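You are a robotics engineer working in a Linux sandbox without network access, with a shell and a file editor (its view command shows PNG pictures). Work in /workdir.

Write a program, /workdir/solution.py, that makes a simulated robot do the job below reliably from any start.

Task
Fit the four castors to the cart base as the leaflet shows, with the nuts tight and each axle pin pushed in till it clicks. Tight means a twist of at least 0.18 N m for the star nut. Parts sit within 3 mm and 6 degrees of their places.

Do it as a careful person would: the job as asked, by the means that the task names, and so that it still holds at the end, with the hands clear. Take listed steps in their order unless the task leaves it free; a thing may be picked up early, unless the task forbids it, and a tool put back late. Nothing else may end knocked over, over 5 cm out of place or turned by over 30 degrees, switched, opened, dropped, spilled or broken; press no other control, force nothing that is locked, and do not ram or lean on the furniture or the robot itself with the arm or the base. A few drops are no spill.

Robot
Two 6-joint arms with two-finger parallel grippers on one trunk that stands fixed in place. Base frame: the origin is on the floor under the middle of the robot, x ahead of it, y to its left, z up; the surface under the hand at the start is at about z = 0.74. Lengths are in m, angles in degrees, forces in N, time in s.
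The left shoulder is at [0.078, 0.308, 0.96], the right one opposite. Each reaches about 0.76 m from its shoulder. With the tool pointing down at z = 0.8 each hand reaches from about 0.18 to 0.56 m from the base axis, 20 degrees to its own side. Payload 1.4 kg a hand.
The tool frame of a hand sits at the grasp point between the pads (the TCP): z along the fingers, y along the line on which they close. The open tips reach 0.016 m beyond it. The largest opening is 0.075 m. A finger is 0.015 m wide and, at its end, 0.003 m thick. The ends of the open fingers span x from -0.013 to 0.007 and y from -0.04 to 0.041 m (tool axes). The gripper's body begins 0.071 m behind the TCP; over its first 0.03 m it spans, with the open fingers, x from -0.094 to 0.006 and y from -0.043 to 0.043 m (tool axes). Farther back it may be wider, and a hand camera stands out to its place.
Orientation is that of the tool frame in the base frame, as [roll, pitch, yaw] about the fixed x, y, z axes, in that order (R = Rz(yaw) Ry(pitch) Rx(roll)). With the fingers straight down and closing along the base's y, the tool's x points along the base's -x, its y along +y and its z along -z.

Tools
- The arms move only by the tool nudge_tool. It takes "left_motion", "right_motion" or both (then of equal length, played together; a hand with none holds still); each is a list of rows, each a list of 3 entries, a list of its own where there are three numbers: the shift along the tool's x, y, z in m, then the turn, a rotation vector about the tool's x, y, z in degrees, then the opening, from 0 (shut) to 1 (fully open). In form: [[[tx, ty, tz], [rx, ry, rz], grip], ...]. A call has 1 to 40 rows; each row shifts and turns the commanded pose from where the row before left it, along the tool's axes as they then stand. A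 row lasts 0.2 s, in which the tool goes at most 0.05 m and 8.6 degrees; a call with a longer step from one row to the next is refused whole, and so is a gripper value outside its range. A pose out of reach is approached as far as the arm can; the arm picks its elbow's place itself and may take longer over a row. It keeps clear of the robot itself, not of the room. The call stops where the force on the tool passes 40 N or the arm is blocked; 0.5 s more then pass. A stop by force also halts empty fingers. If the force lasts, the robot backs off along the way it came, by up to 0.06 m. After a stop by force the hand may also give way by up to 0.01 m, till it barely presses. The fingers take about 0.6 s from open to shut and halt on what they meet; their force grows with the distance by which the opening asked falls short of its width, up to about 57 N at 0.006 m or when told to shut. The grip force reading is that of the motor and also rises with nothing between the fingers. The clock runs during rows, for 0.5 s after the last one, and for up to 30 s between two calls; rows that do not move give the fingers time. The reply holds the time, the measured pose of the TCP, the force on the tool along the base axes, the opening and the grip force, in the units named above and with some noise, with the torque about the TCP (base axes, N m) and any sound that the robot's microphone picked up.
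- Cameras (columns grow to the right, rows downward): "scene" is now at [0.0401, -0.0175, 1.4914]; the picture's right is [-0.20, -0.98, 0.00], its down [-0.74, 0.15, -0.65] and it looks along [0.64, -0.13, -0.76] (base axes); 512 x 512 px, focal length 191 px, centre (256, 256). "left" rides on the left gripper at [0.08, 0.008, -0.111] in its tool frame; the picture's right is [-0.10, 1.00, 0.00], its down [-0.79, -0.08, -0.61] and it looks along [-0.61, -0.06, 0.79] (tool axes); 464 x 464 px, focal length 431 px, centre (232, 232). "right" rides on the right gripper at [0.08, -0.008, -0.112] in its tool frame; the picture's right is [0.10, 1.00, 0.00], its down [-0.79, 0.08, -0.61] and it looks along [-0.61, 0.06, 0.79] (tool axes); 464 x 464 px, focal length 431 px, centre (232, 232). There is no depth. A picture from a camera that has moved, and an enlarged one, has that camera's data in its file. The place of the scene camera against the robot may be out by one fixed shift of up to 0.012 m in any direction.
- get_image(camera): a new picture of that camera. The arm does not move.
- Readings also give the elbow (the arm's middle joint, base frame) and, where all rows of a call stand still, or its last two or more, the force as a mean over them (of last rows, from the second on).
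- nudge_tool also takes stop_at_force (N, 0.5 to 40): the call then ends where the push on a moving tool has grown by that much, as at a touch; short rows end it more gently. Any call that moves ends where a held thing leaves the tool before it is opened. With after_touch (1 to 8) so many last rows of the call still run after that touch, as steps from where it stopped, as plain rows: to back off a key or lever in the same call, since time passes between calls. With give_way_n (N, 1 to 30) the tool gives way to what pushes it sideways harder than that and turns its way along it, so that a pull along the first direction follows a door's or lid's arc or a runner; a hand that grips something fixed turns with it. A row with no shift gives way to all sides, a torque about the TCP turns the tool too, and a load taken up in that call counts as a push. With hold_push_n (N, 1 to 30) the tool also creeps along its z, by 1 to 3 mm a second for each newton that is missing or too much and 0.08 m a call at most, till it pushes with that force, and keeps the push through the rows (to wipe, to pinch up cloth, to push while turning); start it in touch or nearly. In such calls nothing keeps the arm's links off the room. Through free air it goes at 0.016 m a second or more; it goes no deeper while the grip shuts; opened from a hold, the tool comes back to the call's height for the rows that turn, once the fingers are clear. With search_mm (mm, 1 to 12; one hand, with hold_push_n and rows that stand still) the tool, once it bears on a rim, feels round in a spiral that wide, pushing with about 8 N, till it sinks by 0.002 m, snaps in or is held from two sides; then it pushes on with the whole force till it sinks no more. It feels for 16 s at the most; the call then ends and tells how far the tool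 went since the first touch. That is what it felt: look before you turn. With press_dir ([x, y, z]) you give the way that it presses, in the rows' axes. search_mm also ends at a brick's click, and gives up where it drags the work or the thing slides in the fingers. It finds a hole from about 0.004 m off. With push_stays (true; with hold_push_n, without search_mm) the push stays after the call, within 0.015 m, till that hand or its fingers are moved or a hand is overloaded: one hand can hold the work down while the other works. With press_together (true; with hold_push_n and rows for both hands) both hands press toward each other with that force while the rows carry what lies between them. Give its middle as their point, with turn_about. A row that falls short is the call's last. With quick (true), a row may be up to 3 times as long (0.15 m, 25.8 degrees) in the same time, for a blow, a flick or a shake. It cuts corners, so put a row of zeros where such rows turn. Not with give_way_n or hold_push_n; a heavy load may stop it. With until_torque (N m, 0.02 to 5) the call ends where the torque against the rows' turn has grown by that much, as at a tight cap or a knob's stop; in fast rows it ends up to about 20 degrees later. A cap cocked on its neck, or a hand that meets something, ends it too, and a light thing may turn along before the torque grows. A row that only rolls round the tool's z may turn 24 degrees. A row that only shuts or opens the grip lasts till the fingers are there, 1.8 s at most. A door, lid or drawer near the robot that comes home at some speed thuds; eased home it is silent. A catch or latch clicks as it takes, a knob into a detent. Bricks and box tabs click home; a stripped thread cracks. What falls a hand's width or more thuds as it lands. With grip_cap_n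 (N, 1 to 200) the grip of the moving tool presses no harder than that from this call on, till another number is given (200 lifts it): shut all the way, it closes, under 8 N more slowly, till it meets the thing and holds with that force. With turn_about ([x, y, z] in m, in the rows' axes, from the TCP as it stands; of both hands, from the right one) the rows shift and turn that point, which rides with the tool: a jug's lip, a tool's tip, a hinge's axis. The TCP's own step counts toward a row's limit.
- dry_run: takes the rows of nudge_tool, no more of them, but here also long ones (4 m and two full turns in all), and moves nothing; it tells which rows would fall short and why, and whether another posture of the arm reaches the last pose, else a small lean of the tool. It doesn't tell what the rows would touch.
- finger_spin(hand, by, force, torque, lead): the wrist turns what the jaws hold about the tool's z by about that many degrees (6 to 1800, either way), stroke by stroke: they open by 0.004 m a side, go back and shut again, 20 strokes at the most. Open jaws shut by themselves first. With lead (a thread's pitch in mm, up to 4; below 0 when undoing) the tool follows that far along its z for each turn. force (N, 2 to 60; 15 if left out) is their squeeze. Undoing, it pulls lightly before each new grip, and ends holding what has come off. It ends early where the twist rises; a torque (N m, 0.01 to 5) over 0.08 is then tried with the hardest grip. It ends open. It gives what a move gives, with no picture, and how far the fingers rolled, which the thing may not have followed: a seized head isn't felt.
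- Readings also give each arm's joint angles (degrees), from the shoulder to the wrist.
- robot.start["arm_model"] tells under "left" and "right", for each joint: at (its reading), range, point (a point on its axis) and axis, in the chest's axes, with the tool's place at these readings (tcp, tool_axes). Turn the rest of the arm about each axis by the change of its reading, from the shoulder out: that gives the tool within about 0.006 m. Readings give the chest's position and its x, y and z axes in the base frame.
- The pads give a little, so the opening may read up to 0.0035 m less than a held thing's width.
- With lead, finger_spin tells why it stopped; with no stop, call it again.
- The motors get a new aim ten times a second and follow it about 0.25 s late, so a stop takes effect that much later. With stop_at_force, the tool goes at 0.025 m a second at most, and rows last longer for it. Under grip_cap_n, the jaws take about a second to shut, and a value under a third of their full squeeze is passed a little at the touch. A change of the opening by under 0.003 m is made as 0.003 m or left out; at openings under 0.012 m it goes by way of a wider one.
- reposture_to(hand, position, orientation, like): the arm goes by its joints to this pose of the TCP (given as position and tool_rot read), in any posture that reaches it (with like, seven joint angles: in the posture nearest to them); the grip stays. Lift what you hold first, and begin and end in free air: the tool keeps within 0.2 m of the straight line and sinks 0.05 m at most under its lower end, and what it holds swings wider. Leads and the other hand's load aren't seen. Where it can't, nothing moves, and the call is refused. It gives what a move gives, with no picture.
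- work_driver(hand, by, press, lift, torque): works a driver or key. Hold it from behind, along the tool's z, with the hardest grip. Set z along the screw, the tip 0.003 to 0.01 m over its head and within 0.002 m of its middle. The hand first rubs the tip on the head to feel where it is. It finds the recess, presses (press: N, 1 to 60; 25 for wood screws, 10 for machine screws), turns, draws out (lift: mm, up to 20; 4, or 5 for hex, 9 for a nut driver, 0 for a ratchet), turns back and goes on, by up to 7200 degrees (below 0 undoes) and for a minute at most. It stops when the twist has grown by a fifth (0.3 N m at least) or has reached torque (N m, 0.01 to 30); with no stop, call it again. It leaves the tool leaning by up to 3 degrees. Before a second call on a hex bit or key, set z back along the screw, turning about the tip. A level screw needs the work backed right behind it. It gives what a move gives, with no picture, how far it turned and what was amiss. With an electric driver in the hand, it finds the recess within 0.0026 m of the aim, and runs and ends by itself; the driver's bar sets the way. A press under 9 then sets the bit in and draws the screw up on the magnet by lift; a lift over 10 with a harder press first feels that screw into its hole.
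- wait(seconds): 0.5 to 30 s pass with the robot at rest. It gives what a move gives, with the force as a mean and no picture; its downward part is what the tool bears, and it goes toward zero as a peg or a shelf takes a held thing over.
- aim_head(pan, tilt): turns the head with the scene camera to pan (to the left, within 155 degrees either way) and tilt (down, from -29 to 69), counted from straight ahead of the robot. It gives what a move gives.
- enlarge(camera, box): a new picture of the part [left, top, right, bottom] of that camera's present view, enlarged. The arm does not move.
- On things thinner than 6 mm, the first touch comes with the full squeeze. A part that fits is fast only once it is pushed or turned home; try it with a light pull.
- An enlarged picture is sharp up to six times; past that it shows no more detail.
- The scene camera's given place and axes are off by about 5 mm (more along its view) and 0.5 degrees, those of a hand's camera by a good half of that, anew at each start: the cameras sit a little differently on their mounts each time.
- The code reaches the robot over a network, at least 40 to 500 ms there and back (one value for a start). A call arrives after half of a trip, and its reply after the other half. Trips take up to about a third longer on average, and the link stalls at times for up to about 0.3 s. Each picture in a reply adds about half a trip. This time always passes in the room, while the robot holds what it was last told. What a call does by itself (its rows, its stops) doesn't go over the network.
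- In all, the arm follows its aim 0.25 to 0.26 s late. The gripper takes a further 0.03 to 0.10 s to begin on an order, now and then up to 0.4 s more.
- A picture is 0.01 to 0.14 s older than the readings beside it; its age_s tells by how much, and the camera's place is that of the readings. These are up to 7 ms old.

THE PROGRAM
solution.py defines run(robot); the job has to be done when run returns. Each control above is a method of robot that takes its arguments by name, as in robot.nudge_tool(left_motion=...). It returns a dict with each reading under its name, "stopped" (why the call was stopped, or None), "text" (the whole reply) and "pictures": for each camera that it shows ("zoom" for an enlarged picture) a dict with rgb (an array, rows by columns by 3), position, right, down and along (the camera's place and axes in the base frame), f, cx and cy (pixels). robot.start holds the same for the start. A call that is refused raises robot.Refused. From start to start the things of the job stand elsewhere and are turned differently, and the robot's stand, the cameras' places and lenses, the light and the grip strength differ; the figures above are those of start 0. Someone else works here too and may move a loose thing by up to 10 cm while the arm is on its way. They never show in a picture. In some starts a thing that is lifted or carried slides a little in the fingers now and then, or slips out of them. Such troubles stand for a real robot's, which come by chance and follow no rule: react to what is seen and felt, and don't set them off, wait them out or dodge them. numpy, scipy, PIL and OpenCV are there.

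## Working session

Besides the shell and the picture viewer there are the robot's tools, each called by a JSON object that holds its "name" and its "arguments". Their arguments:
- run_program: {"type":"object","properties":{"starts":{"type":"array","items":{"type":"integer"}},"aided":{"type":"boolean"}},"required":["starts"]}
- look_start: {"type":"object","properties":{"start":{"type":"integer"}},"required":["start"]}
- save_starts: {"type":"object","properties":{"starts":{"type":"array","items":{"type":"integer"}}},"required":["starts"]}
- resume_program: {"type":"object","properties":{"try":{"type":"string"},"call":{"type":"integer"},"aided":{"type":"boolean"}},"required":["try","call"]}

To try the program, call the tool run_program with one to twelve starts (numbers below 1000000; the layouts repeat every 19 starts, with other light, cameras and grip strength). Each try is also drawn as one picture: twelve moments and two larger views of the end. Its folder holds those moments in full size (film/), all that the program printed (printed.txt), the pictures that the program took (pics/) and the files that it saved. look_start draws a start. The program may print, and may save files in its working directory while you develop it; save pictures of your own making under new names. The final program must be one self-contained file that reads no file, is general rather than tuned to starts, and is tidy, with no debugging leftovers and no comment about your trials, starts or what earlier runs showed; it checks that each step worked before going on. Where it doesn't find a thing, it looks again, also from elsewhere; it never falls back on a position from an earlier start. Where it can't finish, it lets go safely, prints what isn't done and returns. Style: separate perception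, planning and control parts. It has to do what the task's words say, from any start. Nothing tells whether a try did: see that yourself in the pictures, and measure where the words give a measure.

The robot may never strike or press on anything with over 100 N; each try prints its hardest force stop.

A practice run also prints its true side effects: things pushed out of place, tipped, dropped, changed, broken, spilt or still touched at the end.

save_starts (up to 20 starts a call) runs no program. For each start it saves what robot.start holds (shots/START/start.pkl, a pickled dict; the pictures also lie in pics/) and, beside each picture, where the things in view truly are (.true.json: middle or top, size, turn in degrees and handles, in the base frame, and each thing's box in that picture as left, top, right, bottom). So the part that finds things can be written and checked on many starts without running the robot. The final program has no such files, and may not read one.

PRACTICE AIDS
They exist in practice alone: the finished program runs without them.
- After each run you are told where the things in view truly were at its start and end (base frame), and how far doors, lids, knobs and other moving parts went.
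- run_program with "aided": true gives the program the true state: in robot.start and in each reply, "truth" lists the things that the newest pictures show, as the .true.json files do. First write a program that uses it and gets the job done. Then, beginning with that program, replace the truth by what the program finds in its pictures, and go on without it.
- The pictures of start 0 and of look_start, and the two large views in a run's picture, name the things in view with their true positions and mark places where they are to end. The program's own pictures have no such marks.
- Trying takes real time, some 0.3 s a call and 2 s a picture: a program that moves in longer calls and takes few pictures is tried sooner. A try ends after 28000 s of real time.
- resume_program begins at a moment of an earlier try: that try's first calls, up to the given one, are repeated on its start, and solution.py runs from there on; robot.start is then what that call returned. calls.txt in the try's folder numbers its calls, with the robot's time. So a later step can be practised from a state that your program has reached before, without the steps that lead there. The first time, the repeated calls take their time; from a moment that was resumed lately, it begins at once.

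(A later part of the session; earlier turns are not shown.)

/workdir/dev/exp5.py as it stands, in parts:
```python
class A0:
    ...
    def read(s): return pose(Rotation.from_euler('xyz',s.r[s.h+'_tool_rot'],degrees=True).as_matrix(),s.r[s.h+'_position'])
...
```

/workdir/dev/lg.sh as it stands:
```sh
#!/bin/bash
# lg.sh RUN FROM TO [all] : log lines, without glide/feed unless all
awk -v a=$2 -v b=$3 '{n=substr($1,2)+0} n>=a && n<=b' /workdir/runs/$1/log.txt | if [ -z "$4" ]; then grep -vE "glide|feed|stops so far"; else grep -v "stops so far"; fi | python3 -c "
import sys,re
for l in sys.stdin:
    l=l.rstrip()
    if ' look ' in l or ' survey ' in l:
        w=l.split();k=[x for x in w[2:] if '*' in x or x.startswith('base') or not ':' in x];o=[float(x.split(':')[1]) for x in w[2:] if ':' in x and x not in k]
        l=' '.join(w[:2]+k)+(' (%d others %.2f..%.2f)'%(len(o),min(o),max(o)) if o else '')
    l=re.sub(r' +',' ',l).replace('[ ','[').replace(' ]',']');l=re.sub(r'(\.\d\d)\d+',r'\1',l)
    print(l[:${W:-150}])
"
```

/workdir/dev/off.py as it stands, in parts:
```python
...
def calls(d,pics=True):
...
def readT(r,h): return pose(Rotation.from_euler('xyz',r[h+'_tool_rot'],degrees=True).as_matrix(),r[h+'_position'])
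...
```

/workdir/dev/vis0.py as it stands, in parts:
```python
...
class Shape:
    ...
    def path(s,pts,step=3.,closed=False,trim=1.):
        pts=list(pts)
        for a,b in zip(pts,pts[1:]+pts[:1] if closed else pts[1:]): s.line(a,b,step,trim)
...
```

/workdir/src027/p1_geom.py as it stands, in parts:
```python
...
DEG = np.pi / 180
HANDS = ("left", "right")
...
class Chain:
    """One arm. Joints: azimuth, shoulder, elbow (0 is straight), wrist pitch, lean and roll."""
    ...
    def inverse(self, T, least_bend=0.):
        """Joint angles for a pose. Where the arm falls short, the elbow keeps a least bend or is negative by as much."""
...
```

```bash
cd /workdir && sed -n '/^class Chain/,$p' src/p1_geom.py; cat src/p6_arm.py; grep -h "robot's body\|robot itself" runs/02[3-7]_start*/log.txt | cut -c1-200 | head -5
```

```text
class Chain:
    """One arm. Joints: azimuth, shoulder, elbow (0 is straight), wrist pitch, lean and roll."""
    HUB, UPPER, FORE, WRIST = .02, .264, .25225, .074
    TCP = np.array([.044, 0, .1663])
    LOW = np.array([-100, -80, 0, -74.2, -88, -118]) * DEG
    HIGH = np.array([100, 110, 161, 101.8, 88, 118]) * DEG

    def __init__(self, start, hand):
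        points = np.array(start["arm_model"][hand]["point"]) + np.round(start["chest position"], 3)
        self.root = np.array([points[0, 0], points[0, 1], points[1, 2]])

    def forward(self, q):
        q = np.moveaxis(q, -1, 0)
        a = np.cumsum(q[1:4], 0)
        links = np.array([self.UPPER, self.FORE, self.WRIST])
        r, z = self.HUB + np.tensordot(links, np.sin(a), 1), np.tensordot(links, np.cos(a), 1)
        R = turn("z", q[0]) @ turn("y", a[2]) @ turn("x", q[4]) @ turn("z", q[5])
        return pose(R, self.root + np.stack([r * np.cos(q[0]), r * np.sin(q[0]), z], -1) + R @ self.TCP)

    def inverse(self, T, least_bend=0.):
        """Joint angles for a pose. Where the arm falls short, the elbow keeps a least bend or is negative by as much."""
        R = T[..., :3, :3]
        W = T[..., :3, 3] - R @ self.TCP - self.root
        azimuth = heading(W)
        M = turn("z", -azimuth) @ R
        pitch = np.arctan2(M[..., 0, 2], M[..., 2, 2]) % (2 * np.pi)
        r = np.hypot(W[..., 0], W[..., 1]) - self.HUB - self.WRIST * np.sin(pitch)
        z = W[..., 2] - self.WRIST * np.cos(pitch)
        c = (r * r + z * z - self.UPPER ** 2 - self.FORE ** 2) / (2 * self.UPPER * self.FORE)
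        elbow = np.arccos(np.clip(c, -1, np.cos(least_bend)))
        shoulder = np.arctan2(r, z) - np.arctan2(self.FORE * np.sin(elbow), self.UPPER + self.FORE * np.cos(elbow))
        return np.stack([azimuth, shoulder, elbow - np.maximum(c - 1, 0) * (not least_bend), pitch - shoulder - elbow,
                         np.arcsin(np.clip(-M[..., 1, 2], -1, 1)), np.arctan2(M[..., 1, 0], M[..., 1, 1])], -1)

    def jacobian(self, q):
        T = self.forward(np.r_[q[None], q + 1e-6 * np.eye(6)])
        return np.array([difference(t, T[0]) for t in T[1:]]).T / 1e-6

    def slack(self, q):
        """Distance to the nearest joint limit; the elbow counts as straight well before it is."""
        room = np.minimum(q - self.LOW, self.HIGH - q)
        room[..., 2] -= 14 * DEG
        return room.min(-1)

    def between(self, A, B, s):
        """Poses on the way from A to B: the wrist swings round the root, the height changes evenly."""
        ends = []
        for T in (A, B):
            q = self.inverse(T)
            W = T[:3, 3] - T[:3, :3] @ self.TCP - self.root
            ends.append([q[0], q[1:4].sum(), q[4], q[5], np.hypot(*W[:2]), T[2, 3]])
        azimuth, pitch, lean, roll, r, z = (np.outer(1 - s, ends[0]) + np.outer(s, ends[1])).T
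        R = turn("z", azimuth) @ turn("y", pitch) @ turn("x", lean) @ turn("z", roll)
        p = self.root + np.stack([r * np.cos(azimuth), r * np.sin(azimuth), z], -1) + R @ self.TCP
        p[:, 2] = z
        return pose(R, p)


# ---------------------------------------------------------------- control: one arm

def drive(motions, **options):
    """Plays the rows of one arm, or of both together; tells whether all of them ran."""
    robot, count = next((arm.robot, len(rows)) for arm, rows in motions.items())
    for first in range(0, count, 40):
        reply = robot.nudge_tool(**{arm.hand + "_motion": rows[first:first + 40] for arm, rows in motions.items()}, **options)
        stopped = reply["stopped"] or "now the measured" in reply["text"] or "out of reach" in reply["text"]
        for arm in motions:
            arm.note(reply)
            if stopped:
                arm.aim, arm.astray = arm.read, arm.astray or "until_torque" not in options
        HEARD(reply)
        if stopped:
            return False
    return True


class Arm:
    """Moves a tool to true poses, making up for the joints' offsets and friction."""
    FULL_GAP = .075
    STRIDE, TWIST = .035, 7.5 * DEG                    # the most that one row moves
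    STIFFNESS = np.array([80, 80, 80, 14, 10, 10])     # of the joints, in N m a radian

    def __init__(self, robot, hand, tool):
        self.robot, self.hand, self.tool, self.chain = robot, hand, tool, tool.chain
        self.note(robot.start)
        self.aim, self.opening = self.read, min(self.gap, self.FULL_GAP)
        self.grip, self.parked, self.astray = None, False, False

    def note(self, reply):
        self.read, self.gap = read_pose(reply, self.hand), reply[self.hand + "_finger_gap"]
        self.twist, self.text = reply[self.hand + "_wrist_torque"][2], reply["text"]
        self.tool.q, self.posture = self.chain.inverse(self.read), list(reply[self.hand + "_joint angles"])

    def resume(self):
        """After a stop it is not known what the joints are told; in free air, this tells them anew."""
        aim = self.chain.forward(self.joints(self.tool.T))
        angles = Rotation.from_matrix(aim[:3, :3]).as_euler("xyz", degrees=True)
        with suppress(self.robot.Refused):
            self.note(self.robot.reposture_to(hand=self.hand, position=aim[:3, 3].tolist(), orientation=angles.tolist(), like=self.posture))
            self.aim, self.astray = aim, False
            DEBUG("resumed", (self.chain.inverse(aim) - self.tool.q) / DEG)

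    def joints(self, T):
        """The readings at which the tool is truly at T, or as near as the joints allow."""
        return np.clip(self.chain.inverse(T, 9 * DEG) - self.tool.offset, self.chain.LOW + DEG, self.chain.HIGH - DEG)

    def rows(self, poses, openings=None):
        self.parked, rows = False, []
        for T, opening in zip(poses, [self.opening] * len(poses) if openings is None else openings):
            step = inv(self.aim) @ T
            rows.append([step[:3, 3].tolist(), (log_rot(step[:3, :3]) / DEG).tolist(), float(opening / self.FULL_GAP)])
            self.aim, self.opening = T, opening
        return rows

    def play(self, poses, openings=None, **options):
        """Commands a pose for each row; tells whether all rows ran."""
        return drive({self: self.rows(poses, openings)}, **options)

    def paced(self, start, joints, stride):
        """Evenly timed poses along a path of joint angles."""
        joints = np.r_[start[None], np.reshape(joints, (-1, 6))]
        poses = self.chain.forward(joints)
        steps = np.array([difference(a, b) for a, b in zip(poses[1:], poses)])
        time = np.r_[0, np.cumsum(np.maximum(np.linalg.norm(steps[:, :3], axis=1) / stride,
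                                             np.linalg.norm(steps[:, 3:], axis=1) / self.TWIST) + 1e-9)]
        ticks = np.linspace(0, time[-1], int(time[-1]) + 2)[1:]
        return list(self.chain.forward(np.array([np.interp(ticks, time, column) for column in joints.T]).T))

    def follow(self, *stretches, stride=STRIDE, **options):
        """Goes along each run of true poses in turn, pausing for a row between them."""
        rows, at = [], self.chain.inverse(self.aim)
        for poses in stretches:
            joints = self.joints(poses)
            rows += rows[-1:] + self.paced(at, joints, stride)
            at = joints[-1]
        return self.play(rows, **options)

    def slide(self, T, stride=STRIDE):
        """Goes straight to a pose near by."""
        return self.follow(line(self.tool.T, T), stride=stride)

    def set_gap(self, gap, rows=4):
        return self.play([self.aim] * rows, [min(gap, self.FULL_GAP)] * rows)

    def nudge(self, change):
        """Changes the commanded joint angles by a little."""
        aim = self.chain.inverse(self.aim)
        return self.play(self.paced(aim, aim + change, .008))

    def short_of(self, goal, direction):
        return (self.tool.T[:3, 3] - goal[:3, 3]) @ direction

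    def home_in(self, goal):
        for _ in range(4):
            if np.linalg.norm(difference(self.tool.T, goal) / spread(2, 3)) > 1:
                self.nudge(.8 * (self.joints(goal) - self.tool.q))

    def swing(self, poses, pause=0, stride=STRIDE, **options):
        """Goes along true poses, the first of which is where the tool is meant to be now, keeping the command's lead."""
        joints, aim = self.joints(poses), self.chain.inverse(self.aim)
        rows = self.paced(aim, joints[1:] + aim - joints[0], stride)
        return self.play(rows + rows[-1:] * pause, **options)

    def glide(self, goal, direction, start, end, step=4 * MM, lag=5 * MM):
        """Closes in on a goal along a line, from one distance to another, in short steps that each correct the last.

        Every joint keeps moving one way, so its friction stays the same. It ends early where the tool is
        held back by the lag. Gives the distance that is left."""
        distances = np.linspace(start, end, max(1, round(abs(start - end) / step)) + 1)
        wanted = self.joints(backed(goal, distances[:, None], direction))
        stuck, held_back = np.zeros(6), max(0, self.short_of(goal, direction) - start)
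        for k in range(1, len(distances)):
            before = self.tool.q
            error, ahead = wanted[k - 1] - before, wanted[k] - wanted[k - 1]
            still = np.abs(ahead) < .08 * DEG
            ran = self.nudge(ahead + np.where(still, .7, max(.35, .8 / k)) * error + stuck * still * np.sign(error) * .08 * DEG)
            error = wanted[k] - self.tool.q
            stuck = (np.abs(self.tool.q - before) < .07 * DEG) & (np.abs(error) > .08 * DEG)
            left = self.short_of(goal, direction)
            DEBUG("  glide %.1f left %.1f" % (distances[k] / MM, left / MM), difference(self.tool.T, backed(goal, left, direction)) / spread(1, 1))
            if not ran or left - distances[k] > lag + held_back:
                break
        return self.short_of(goal, direction)

    def feed(self, goal, direction, enough, feel, lag):
        """Feeds a held part on to a goal, with the command about the lag ahead of it at the most.

        Where the part is held back it is steered to each of the sideways offsets in turn. Ends with the push taken off."""
        across = np.linalg.svd(direction[None])[2][1:]
        asked, mark, aside, most = self.short_of(goal, direction), np.inf, np.zeros(2), lag + 8 * MM
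        for _ in range(len(feel) + 40):
            left = self.short_of(goal, direction)
            if left < mark - 3 * MM:
                mark, offsets = left, iter(feel)
            step = np.clip(min(asked, left + 2 * MM) - (left - lag), 0, 3 * MM)
            if left < enough and (left - asked > 2.5 * MM or left < -2 * MM):
                break
            held_back = step < MM
            aside, lag = (next(offsets, None), min(lag + .4 * MM, most)) if held_back else (.7 * aside, lag)
            if aside is None:
                break
            level = backed(shift(*aside @ across) @ goal, left, direction)
            here, ahead = self.joints(np.array([level, backed(level, -step, direction)]))
            asked = min(asked, left + 2 * MM) - step
            if not self.nudge((.9 if held_back else .4) * (here - self.tool.q) + ahead - here):
                return
            DEBUG("  feed %.1f left %.1f" % (asked / MM, self.short_of(goal, direction) / MM), aside / MM, difference(self.tool.T, backed(goal, self.short_of(goal, direction), direction)) / spread(1, 1))
        here, back = self.joints(np.array([self.tool.T, backed(self.tool.T, .8 * (self.short_of(goal, direction) - asked), direction)]))
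        self.nudge(back - here)

    def push(self, goal, direction, enough, lag, step, sways=np.eye(4)[None]):
        """Pushes a held part straight on to a goal, with the command the lag ahead of it at the most.

        Where the part is held back, the command leads in each joint by as much as that joint gives, so that the
        push stays straight. With each step the tool goes through the sways. Ends with the push taken off."""
        def level(ahead=0.):
            return backed(goal, self.short_of(goal, direction) - ahead, direction)

        left = asked = self.short_of(goal, direction)
        lead = self.chain.inverse(self.aim) - .7 * self.tool.q - .3 * self.joints(level())
        while left > enough and left - asked < lag - MM and asked > -lag:
            asked = max(min(asked, left) - step, left - lag)
            torques = direction @ self.chain.jacobian(self.tool.q)[:3]
            give = torques / self.STIFFNESS / (torques ** 2 / self.STIFFNESS).sum()
            straight = min(left - asked, 4 * MM)
            joints = lead + self.joints(sways @ level(straight)) - (left - asked - straight) * give
            if not self.play(self.paced(self.chain.inverse(self.aim), joints[0], .008) + list(self.chain.forward(joints[1:]))):
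                break
            left = self.short_of(goal, direction)
            lead += .5 * (len(sways) > 1) * (self.joints(level()) - self.tool.q)
            DEBUG("  push %.1f left %.1f" % (asked / MM, left / MM), difference(self.tool.T, level()) / spread(1, 1))
        else:
            self.nudge(lead + self.joints(level()) - self.chain.inverse(self.aim))
        return self.short_of(goal, direction)

    def seek(self, direction):
        """Has the robot feel for a hole with the tip of what is held, against the direction; tells whether it sank in."""
        if self.play([self.aim] * 5, hold_push_n=3, search_mm=4, press_dir=(-direction @ self.aim[:3, :3]).tolist()):
            self.play([backed(self.aim, creep, direction) for creep in (.015, .03)])
        self.aim, self.astray = self.read, True
        return "it sank" in self.text
[865] HEARD None ["left hand out of reach, approached as far as the arm can: row 3 (row 3: the arm would meet the robot's body; short by 0.004 m and 7.0 degrees)"]
[1546] HEARD None ["right hand out of reach, approached as far as the arm can: row 2 (row 2: the arm would meet the robot's body; short by 0.01 m and 0.0 degrees)"]
[1547] HEARD None ["right hand out of reach, approached as far as the arm can: row 1 (row 1: the arm would meet the robot's body; short by 0.016 m and 1.0 degrees)"]
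[1552] HEARD None ["right hand out of reach, approached as far as the arm can: row 2 (row 2: the arm would meet the robot's body; short by 0.009 m and 0.0 degrees)"]
[1553] HEARD None ["right hand out of reach, approached as far as the arm can: row 1 (row 1: the arm would meet the robot's body; short by 0.008 m and 0.0 degrees)"]
```

```bash
cd /workdir && cat > dev/t45.py <<'E'
exec(open('/workdir/dev/off.py').read())
import re
bad=[];ok=[]
for d in sorted(glob.glob('runs/02[67]_start1[0-3][0-9]')):
    C=calls(os.path.basename(d),False)
    if not C: continue
    ch={h:Chain(C[0][2],h) for h in HANDS}
    for n,c in enumerate(C):
        r=c[2]
        if c[0]!='nudge_tool': continue
        for h in HANDS:
            if h+'_motion' not in c[1]: continue
            q=ch[h].inverse(readT(r,h))/DEG;q[0]*=1 if h=='right' else -1
            if "robot's body" in r['text']: bad.append(q);print(d[5:],n,h,q.round(0))
            elif q[0]>55: ok.append(q)
    del C
ok=np.array(ok)
for lo in range(-60,90,15):
    m=(ok[:,1]>=lo)&(ok[:,1]<lo+15)
    if m.any(): print(lo,m.sum(),np.percentile(ok[m,0],[50,90,99,100]).round(0))
E
python3 dev/t45.py | awk 'NR%2==1 || /^-?[0-9]+ /' | tail -42
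```

```text
027_start125 1546 right [72. 33. 85. 39. 36. 71.]
027_start125 1552 right [72. 33. 85. 40. 36. 71.]
027_start125 1558 right [72. 33. 85. 40. 36. 71.]
027_start125 1564 right [72. 33. 85. 40. 35. 70.]
027_start125 1570 right [72. 33. 85. 39. 35. 70.]
027_start125 1576 right [72. 33. 85. 39. 35. 70.]
027_start125 1582 right [72. 33. 85. 40. 35. 70.]
027_start125 1588 right [72. 33. 85. 40. 35. 70.]
027_start125 1594 right [72. 33. 85. 40. 35. 70.]
027_start127 2220 right [62. 33. 89. 30. 20. 48.]
027_start130 1243 right [ 75.  50.  82.  37.  55. -99.]
027_start130 1297 right [ 75.  50.  81.  38.  55. -99.]
027_start131 1571 right [72. 32. 86. 37. 34. 65.]
15 39 [63. 70. 72. 73.]
30 407 [62. 69. 74. 75.]
45 525 [59. 75. 75. 75.]
60 243 [56. 57. 58. 59.]
```

```bash
cd /workdir && grep -n "nut height\|=====\|TROUBLE\|placed nut\|entered nut\|held nut" runs/027_start130/log.txt | awk -F: '{$1="";print}' | sed -n '/===== nut/,/===== wheel/p' | cut -c1-150 | head -70; cat runs/02[67]_start1*/log.txt | grep "nut height" | sed 's/.*seen \[//; s/\]//' | awk '{print int($3+100.5)-100}' | sort -n | uniq -c | tr '\n' ';'
```

```text
 [466] ===== nut (1, -1) [ 0.5  -0.05]
 [479] held nut 0.73 gap 26.0 vs grip [ 0.72  0.01 -0.2  -0.32 -0.99 -0.  ]
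 [498] entered nut left 1.1 [ 0.7 -0.3  7.5] 0.6 true-belief [ 0.   1.  -0.4]
 [501] placed nut 0.6099725394398655 [0.19 0.01 6.67] 0.6
 [505] nut height 6.7 seen [ 0.1  -0.08  6.45]
 [524] nut height 5.5 seen [ 0.1  -0.06  5.58]
 [537] nut height 4.2 seen [ 0.14 -0.03  4.27]
 [554] nut height 2.9 seen [ 0.11 -0.05  2.84]
 [571] nut height 1.6 seen [ 0.16 -0.01  1.59]
 [595] nut height 0.4 seen [-0.09 -0.06  0.51]
 [595] ===== nut (1, 1) [0.5  0.08]
 [609] held nut 0.67 gap 27.2 vs grip [-0.03  0.03 -0.43 -0.   -0.44  0.  ]
 [626] entered nut left -0.1 [0.12 0.13 6.34] 0.2 true-belief [-0.2  1.   0.9]
 [629] placed nut 0.6834117214897022 [-0.07 -0.12  6.6 ] 0.3
 [634] nut height 6.6 seen [-0.02 -0.03  6.41]
 [651] nut height 5.4 seen [ 0.85 -0.62  5.52]
 [665] nut height 4.0 seen [ 0.86 -0.68  3.72]
 [685] nut height 2.3 seen [ 0.89 -0.64  2.15]
 [699] nut height 0.8 seen [ 0.41 -0.41  0.24]
 [719] nut height 0.0 seen [ 0.23 -0.4   0.13]
 [719] ===== nut (-1, -1) [ 0.34 -0.05]
 [723] TROUBLE the nut is no longer where it was
 [745] held nut 0.49 gap 23.8 vs grip [-0.89  0.07 -1.14 -0.06 -0.56  0.04]
 [778] entered nut left 0.3 [-0.68 -0.55  6.65] 0.4 true-belief [157.3   1.9  -5.4]
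 [781] placed nut 0.7385699619393696 [-0.32 -0.21  6.46] 0.6
 [785] nut height 6.5 seen [-0.13 -0.33  6.64]
 [803] nut height 5.4 seen [ 0.05 -0.09  5.61]
 [816] nut height 4.0 seen [ 0.04 -0.11  4.1 ]
 [829] nut height 2.6 seen [ 0.08 -0.07  2.55]
 [844] nut height 1.1 seen [ 0.04 -0.1   1.08]
 [859] nut height 0.5 seen [ 0.1  -0.07  0.68]
 [859] ===== nut (-1, 1) [0.34 0.08]
 [875] held nut 0.68 gap 27.2 vs grip [ -9.61   0.01   6.53  -0.45 -91.02   0.4 ]
 [893] entered nut left 1.4 [0.78 0.12 7.78] 0.4 true-belief [154.5   1.2  -6.6]
 [896] placed nut 0.5160206712859441 [-0.84  0.46  5.69] 2.2
 [901] nut height 5.7 seen [-0.66 -0.21 -4.33]
 [919] nut height 0.0 seen [ 0.27 -0.51 -5.4 ]
 [932] nut height 0.0 seen [ 0.33 -0.53 -5.25]
 [946] nut height 0.0 seen [ 0.45 -0.61 -5.17]
 [960] nut height 0.0 seen [ 0.34 -0.54 -5.21]
 [976] TROUBLE the nut was not in sight
 [979] nut height -4.7 seen [ 0.78 -0.65 -4.96]
 [998] nut height 0.0 seen [ 0.76 -0.76 -4.21]
 [1016] TROUBLE the nut was not in sight
 [1019] nut height -4.1 seen [ 1.07 -0.79 -4.41]
 [1038] nut height 0.0 seen [ 0.8  -0.73 -3.81]
 [1053] nut height 0.0 seen [ 0.99 -0.91 -4.16]
 [1067] nut height 0.0 seen [ 0.92 -0.82 -4.15]
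 [1085] TROUBLE the nut was not in sight
 [1088] nut height -4.3 seen [ 1.15 -0.83 -4.37]
 [1109] TROUBLE the nut does not sit in its place
 [1120] TROUBLE the nut is no longer where it was
 [1140] held nut 0.67 gap 23.6 vs grip [  -8.91    0.07   -7.25   67.39 -147.91  -74.85]
 [1169] held nut 0.67 gap 26.4 vs grip [ -8.95   0.1    6.56  -0.87 -89.46   0.59]
 [1210] entered nut left 17.6 [-0.33 -2.04 24.02] 1.4 true-belief [155.5   3.1 -22.8]
 [1232] entered nut left 19.0 [ 0.37 -0.1  25.39] 0.8 true-belief [154.7   1.2 -24.2]
 [1264] entered nut left 15.4 [ 1.7  -0.4  21.84] 0.3 true-belief [153.4   1.5 -20.6]
 [1284] entered nut left 15.1 [ 1.47 -1.37 21.51] 0.7 true-belief [153.7   2.5 -20.3]
 [1298] entered nut left 17.3 [ 1.43 -2.48 23.7 ] 0.7 true-belief [153.8   3.7 -22.5]
 [1331] entered nut left 14.3 [ 0.3   0.99 20.68] 0.0 true-belief [154.8   0.1 -19.5]
 [1362] held nut 0.62 gap 23.8 vs grip [-0.23 -0.15 -1.1  -0.05 -2.2   0.  ]
 [1391] entered nut left 9.7 [ 0.19 -0.97 16.11] 0.6 true-belief [155.2   2.3 -14.9]
 [1409] entered nut left 9.7 [ 0.54 -2.36 16.06] 0.8 true-belief [154.8   3.7 -14.9]
 [1439] entered nut left 9.2 [ 0.72  0.81 15.62] 0.2 true-belief [154.7   0.7 -14.5]
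 [1458] entered nut left 9.7 [-0.54 -4.97 16.07] 1.8 true-belief [155.9   6.3 -14.9]
 [1492] entered nut left 3.8 [-0.71  0.47 10.24] 0.2 true-belief [156.1   1.   -9.1]
 [1511] entered nut left 3.7 [-0.63  0.5  10.08] 0.1 true-belief [156.1   1.   -8.9]
 [1541] held nut 0.68 gap 26.8 vs grip [ 0.69  0.03 -0.51 -0.25 -0.87 -0.  ]
 [1558] entered nut left 1.9 [-0.33  0.47  8.34] 0.3 true-belief [155.8   1.1  -7.2]
 [1561] placed nut 0.6775330533528363 [ 0.32 -0.26  7.16] 0.1
      5 -5;      7 -4;      2 -2;      2 -1;     27 0;     57 1;     29 2;     26 3;     37 4;     24 5;     38 6;     28 7;
```

```bash
cd /workdir && W=150 dev/lg.sh 027_start130 1333 1392 a | grep -v "^\[.*look" | cut -c1-130 | head -60; cat runs/02[67]_start1*/log.txt | grep "nut height" | grep -E " -[12]\.[0-9]+ ?\]$| -[12]\.[0-9]+\]$" | head
```

```text
[1333] drop nut inf 0 [0.34 0.08]
[1333] unload 1.6 [0.38 -0.33 0.75] 12.42 [0.67 0. -0.74]
[1334] resumed [0. 0.01 -0.12 0.05 0.01 0.07]
[1337] glide 22.0 left 23.7 [1.5 0.8 0. 0.17 -0.24 0.02]
[1338] glide 18.0 left 20.4 [1.98 -0.38 0. -0.03 -0.3 -0.34]
[1339] glide 14.0 left 15.5 [1.58 -0.57 0. -0.13 -0.37 -0.41]
[1340] glide 10.0 left 9.3 [-1.07 0.32 0. 0. 0.53 -0.13]
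[1341] glide 6.0 left 6.3 [-0.97 0.02 0. -0.02 0.07 0.18]
[1342] glide 2.0 left 2.8 [-1.17 0.91 0. -0.02 0.15 0.24]
[1343] feed -0.2 left 2.7 [0. 0.] [-1.15 0.6 0. 0.08 0.22 0.21]
[1344] feed -3.2 left 2.4 [0. 0.] [-1.13 0.58 0. 0.48 0.21 -0.1]
[1348] adopt nut 1 0 [0.68 0.33 0.6 0.29 0.26 0.02]
[1348] pick nut [0.38 -0.33 0.76] (-1, 1) start 0.0 total 0.0 right grip 2 0 0
[1351] hover change [0.43 1. -1.07 0.32 0.53 0.11]
[1353] glide 21.7 left 22.7 [0.28 -0.57 -0.01 0.01 -0.05 -0.04]
[1354] glide 17.3 left 18.8 [-0.39 0.52 0.01 -0.01 -0.14 0.04]
[1355] glide 13.0 left 14.0 [-0.24 0.81 0.01 -0.01 -0.14 0.14]
[1357] glide 8.7 left 8.1 [-2.08 1.33 0.03 0.37 0.22 0.09]
[1358] glide 4.3 left 3.3 [-2.9 1.03 0.04 0.44 0.61 0.06]
[1359] glide 0.0 left -0.2 [-0.48 0.31 0.01 0.09 0.37 -0.09]
[1360] gripped nut gap 23.8 short -0.2
[1362] held nut 0.62 gap 23.8 vs grip [-0.23 -0.15 -1.1 -0.05 -2.2 0.]
[1362] drop nut 0.0 0 [0.34 0.08]
[1366] glide 29.0 left 30.2 [0.21 0.31 0. 0.23 -0.25 -0.1]
[1367] glide 24.6 left 21.9 [-0.53 -0.72 0. -0.26 0.26 -0.06]
[1368] glide 20.3 left 20.6 [-0.24 0.07 0. -0.06 0.16 -0.08]
[1370] glide 16.0 left 15.2 [-0.82 0.61 0. -0.16 -0.45 -0.07]
[1371] glide 11.6 left 10.4 [-2.15 -0.59 0. -0.34 0.16 0.46]
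[1372] glide 7.3 left 9.2 [0.73 0.71 0. 0.42 -0.04 0.11]
[1373] gate nut aim 0.0 [0.45 1.62 15.94] 0.4 true-belief [154.8 -0.3 -14.8]
[1374] feed 6.5 left 9.7 [0. 0.] [0.02 1.36 0. 0.32 -0.2 0.16]
[1375] feed 5.7 left 9.5 [0. 0.] [0.41 0.87 0. 0.42 -0.01 -0.03]
[1376] feed 5.1 left 9.1 [0. 0.] [-0.09 0.77 0. 0.28 0.02 -0.02]
[1377] feed 4.3 left 9.3 [0. 0.] [0.21 0.78 0. 0.37 0.08 -0.03]
[1378] feed 4.1 left 9.3 [0.8 0.] [0.03 0.98 0. 0.03 0.2 0.]
[1379] feed 3.7 left 9.3 [0.4 0.69] [-0.18 1.27 0. 0.29 0.02 0.08]
[1380] feed 3.3 left 9.2 [-0.4 0.69] [0.01 0.96 0. 0.34 -0.06 0.07]
[1381] feed 2.8 left 9.3 [-0.8 0.] [0.11 0.67 0. 0.2 -0.04 0.08]
[1382] feed 2.5 left 9.2 [-0.4 -0.69] [0.41 0.67 0. 0.2 -0.04 -0.12]
[1383] feed 2.0 left 9.2 [0.4 -0.69] [0.41 0.57 0. 0.2 -0.04 -0.12]
[1384] feed 1.6 left 9.0 [1.5 0.] [-0.18 0.57 0. 0.09 0.12 -0.01]
[1385] feed 1.0 left 9.2 [0.75 1.3] [-0.86 1.56 0. 0.14 0.04 0.09]
[1386] feed 0.8 left 9.1 [-0.75 1.3] [0.11 0.57 0. 0.14 0.04 -0.01]
[1387] feed 0.3 left 8.9 [-1.5 0.] [-0.89 0.25 0. 0.12 -0.1 0.08]
[1388] feed -0.3 left 8.9 [-0.75 -1.3] [0.49 -0.34 0. 0.18 -0.18 -0.03]
[1389] feed -0.7 left 8.6 [0.75 -1.3] [0.39 -0.43 0. 0.01 0.06 -0.1]
[1391] entered nut left 9.7 [0.19 -0.97 16.11] 0.6 true-belief [155.2 2.3 -14.9]
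[1392] feed 6.7 left 9.7 [0. 0.] [-0.02 -0.78 0. -0.59 -0.18 -0.15]
[1009] nut height 0.0 seen [ 0.06 -0.53 -1.94]
[2025] nut height 0.0 seen [-0.45 -1.05 -1.85]
```

```bash
cd /workdir && W=170 dev/lg.sh 027_start127 1826 1900 a | grep -v "glide\|feed" | cut -c1-190 | head -60
```

```text
[1828] look base:0.80 nut*:0.71 (9 others 0.30..0.85)
[1828] nut height 2.4 seen [-0.04 0.02 2.36]
[1829] stroke 8 gap 23.8 [0.76 -0.21 -0.45 0.14 0.06 0.38]
[1830] end True turned 179 twist 0.06 u6 1.70 [2.3 0.49 -0.63 0.29 -0.85 -0.]
[1834] stroke 9 gap 23.8 [0.45 -0.6 -1.46 0.06 0.13 0.28]
[1835] end True turned 179 twist 0.01 u6 1.63 [0.99 -0.2 -1.72 0.23 -0.92 -0.]
[1838] stroke 10 gap 24.8 [1.96 -2. -0.13 -0.24 -0.24 -0.03]
[1839] end True turned 179 twist 0.03 u6 2.29 [-3.84 -10.39 0.03 -2.26 0.63 0.02]
[1842] look base:0.10 nut*:0.19 (8 others 0.00..0.22)
[1845] look base:0.21 nut*:0.62 (10 others 0.00..0.19)
[1845] TROUBLE the nut was not in sight
[1845] arc 3.1 right 15 [-220. -400.]
[1849] look base*:0.01 (5 others 0.10..0.60)
[1850] look base:0.06 nut*:0.61 (4 others 0.07..0.16)
[1850] nut height -1.6 seen [-0.02 -0.73 -0.28]
[1855] look base:0.06 (5 others 0.16..0.62)
[1859] stroke 0 gap 27.2 [-0.42 1.15 -0.59 0.27 0.3 0.06]
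[1860] HEARD stopped in row 24 (right hand): the torque grew by the amount asked; the commanded pose is now the measured one ['stopped in row 24 (right hand): the torque 
[1860] end False turned 171 twist -0.05 u6 0.00 [2.5 -0.2 -0.07 0.57 -0.69 0.]
[1861] wrench 0.19 u [0.02 0.2 -0.34 0.77 0.15 2.39]
[1862] wrench 0.26 u [-0.04 0.35 -0.55 1.01 0.15 2.66]
[1863] wrench 0.3 u [-0.07 0.42 -0.68 1.19 0.02 3.04]
[1864] wrench 0.39 u [-0.02 0.48 -0.81 1.35 -0.12 3.28]
[1865] wrench 0.36 u [-0.17 0.45 -0.73 1.19 -0.38 3.1]
[1866] wrench 0.37 u [-0.27 0.6 -0.92 1.42 -0.51 3.53]
[1867] wrench 0.46 u [-0.14 0.46 -0.72 1.12 -0.48 3.6]
[1871] look base:0.08 nut*:0.63 (9 others 0.05..0.70)
[1871] nut height 0.0 seen [-0.58 -0.82 0.19]
[1871] ===== nut (-1, 1) [0.34 0.05]
[1871] pick nut [0.75 -0.35 0.75] (-1, 1) start 3.3 total 10.3 right grip 7 50 0
[1874] look (1 others 0.68..0.68)
[1876] look nut*:0.63 (3 others 0.43..0.66)
[1876] pick nut [0.75 -0.35 0.75] (-1, 1) start 3.0 total 10.0 right grip 7 50 0
[1878] look (1 others 0.76..0.76)
[1878] hover change [0.06 0.07 -0.01 0. 0. -0.]
[1883] look (2 others 0.29..0.61)
[1887] gripped nut gap 26.5 short -2.3
[1889] look nut*:0.47
[1889] held nut 0.47 gap 26.5 vs grip [-2.07 -0.06 -1.21 0.05 -0.15 -0.06]
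[1889] drop nut 6.0 0 [0.34 0.05]
[1892] look base*:0.09 (7 others 0.02..0.51)
[1892] TROUBLE the base is no longer where it was
[1898] adopt base 1 0 [0.77 0.31 0.39 0.21]
[1898] survey base:0.82 lost [] (20 others 0.41..0.83)
[1899] look nut*:0.39 (4 others 0.39..0.66)
[1899] held nut 0.39 gap 26.5 vs grip [-2.15 -0.09 -1.11 0.01 -0.58 -0.02]
[1899] drop nut 6.0 12 [0.46 -0.41]
```

```bash
cd /workdir && python3 - <<'E'
import glob,re,numpy as np
rows=[]
for f in sorted(glob.glob('runs/027_start*/log.txt')):
    L=open(f).read().split('\n')
    for i,l in enumerate(L):
        if ' look ' in l and 'base*' in l:
            t=re.findall(r'(\w+)(\*?):(\d\.\d+)',l);k=[j for j,x in enumerate(t) if x[1]][0]
            s=np.array([float(x[2]) for x in t[k:]])
            rows.append((np.median(s),s[0],len(s),f[14:17],l.split(']')[0], 'LOST' if 'base is no longer' in L[i+1] else ''))
rows.sort();print(len(rows))
for r in rows[:22]: print('%.2f %.2f %d %s %s %s'%r)
E
```

```text
438
0.06 0.09 6 127 [1892 LOST
0.17 0.01 6 127 [1849 
0.40 0.18 7 130 [1814 
0.42 0.07 6 127 [2377 
0.43 0.78 12 130 [1986 
0.45 0.54 9 130 [2098 
0.46 0.74 8 127 [2149 
0.46 0.41 3 128 [886 
0.46 0.47 6 127 [2346 
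0.48 0.48 1 128 [47 
0.50 0.42 5 128 [1621 
0.50 0.50 1 128 [46 
0.51 0.57 8 130 [1768 
0.51 0.51 1 123 [47 
0.51 0.51 1 127 [47 
0.51 0.51 1 128 [19 
0.52 0.52 1 133 [46 
0.52 0.64 11 124 [1606 
0.53 0.69 12 128 [1651 
0.53 0.29 9 127 [2520 
0.53 0.36 10 128 [1769 
0.53 0.53 1 133 [56 
```

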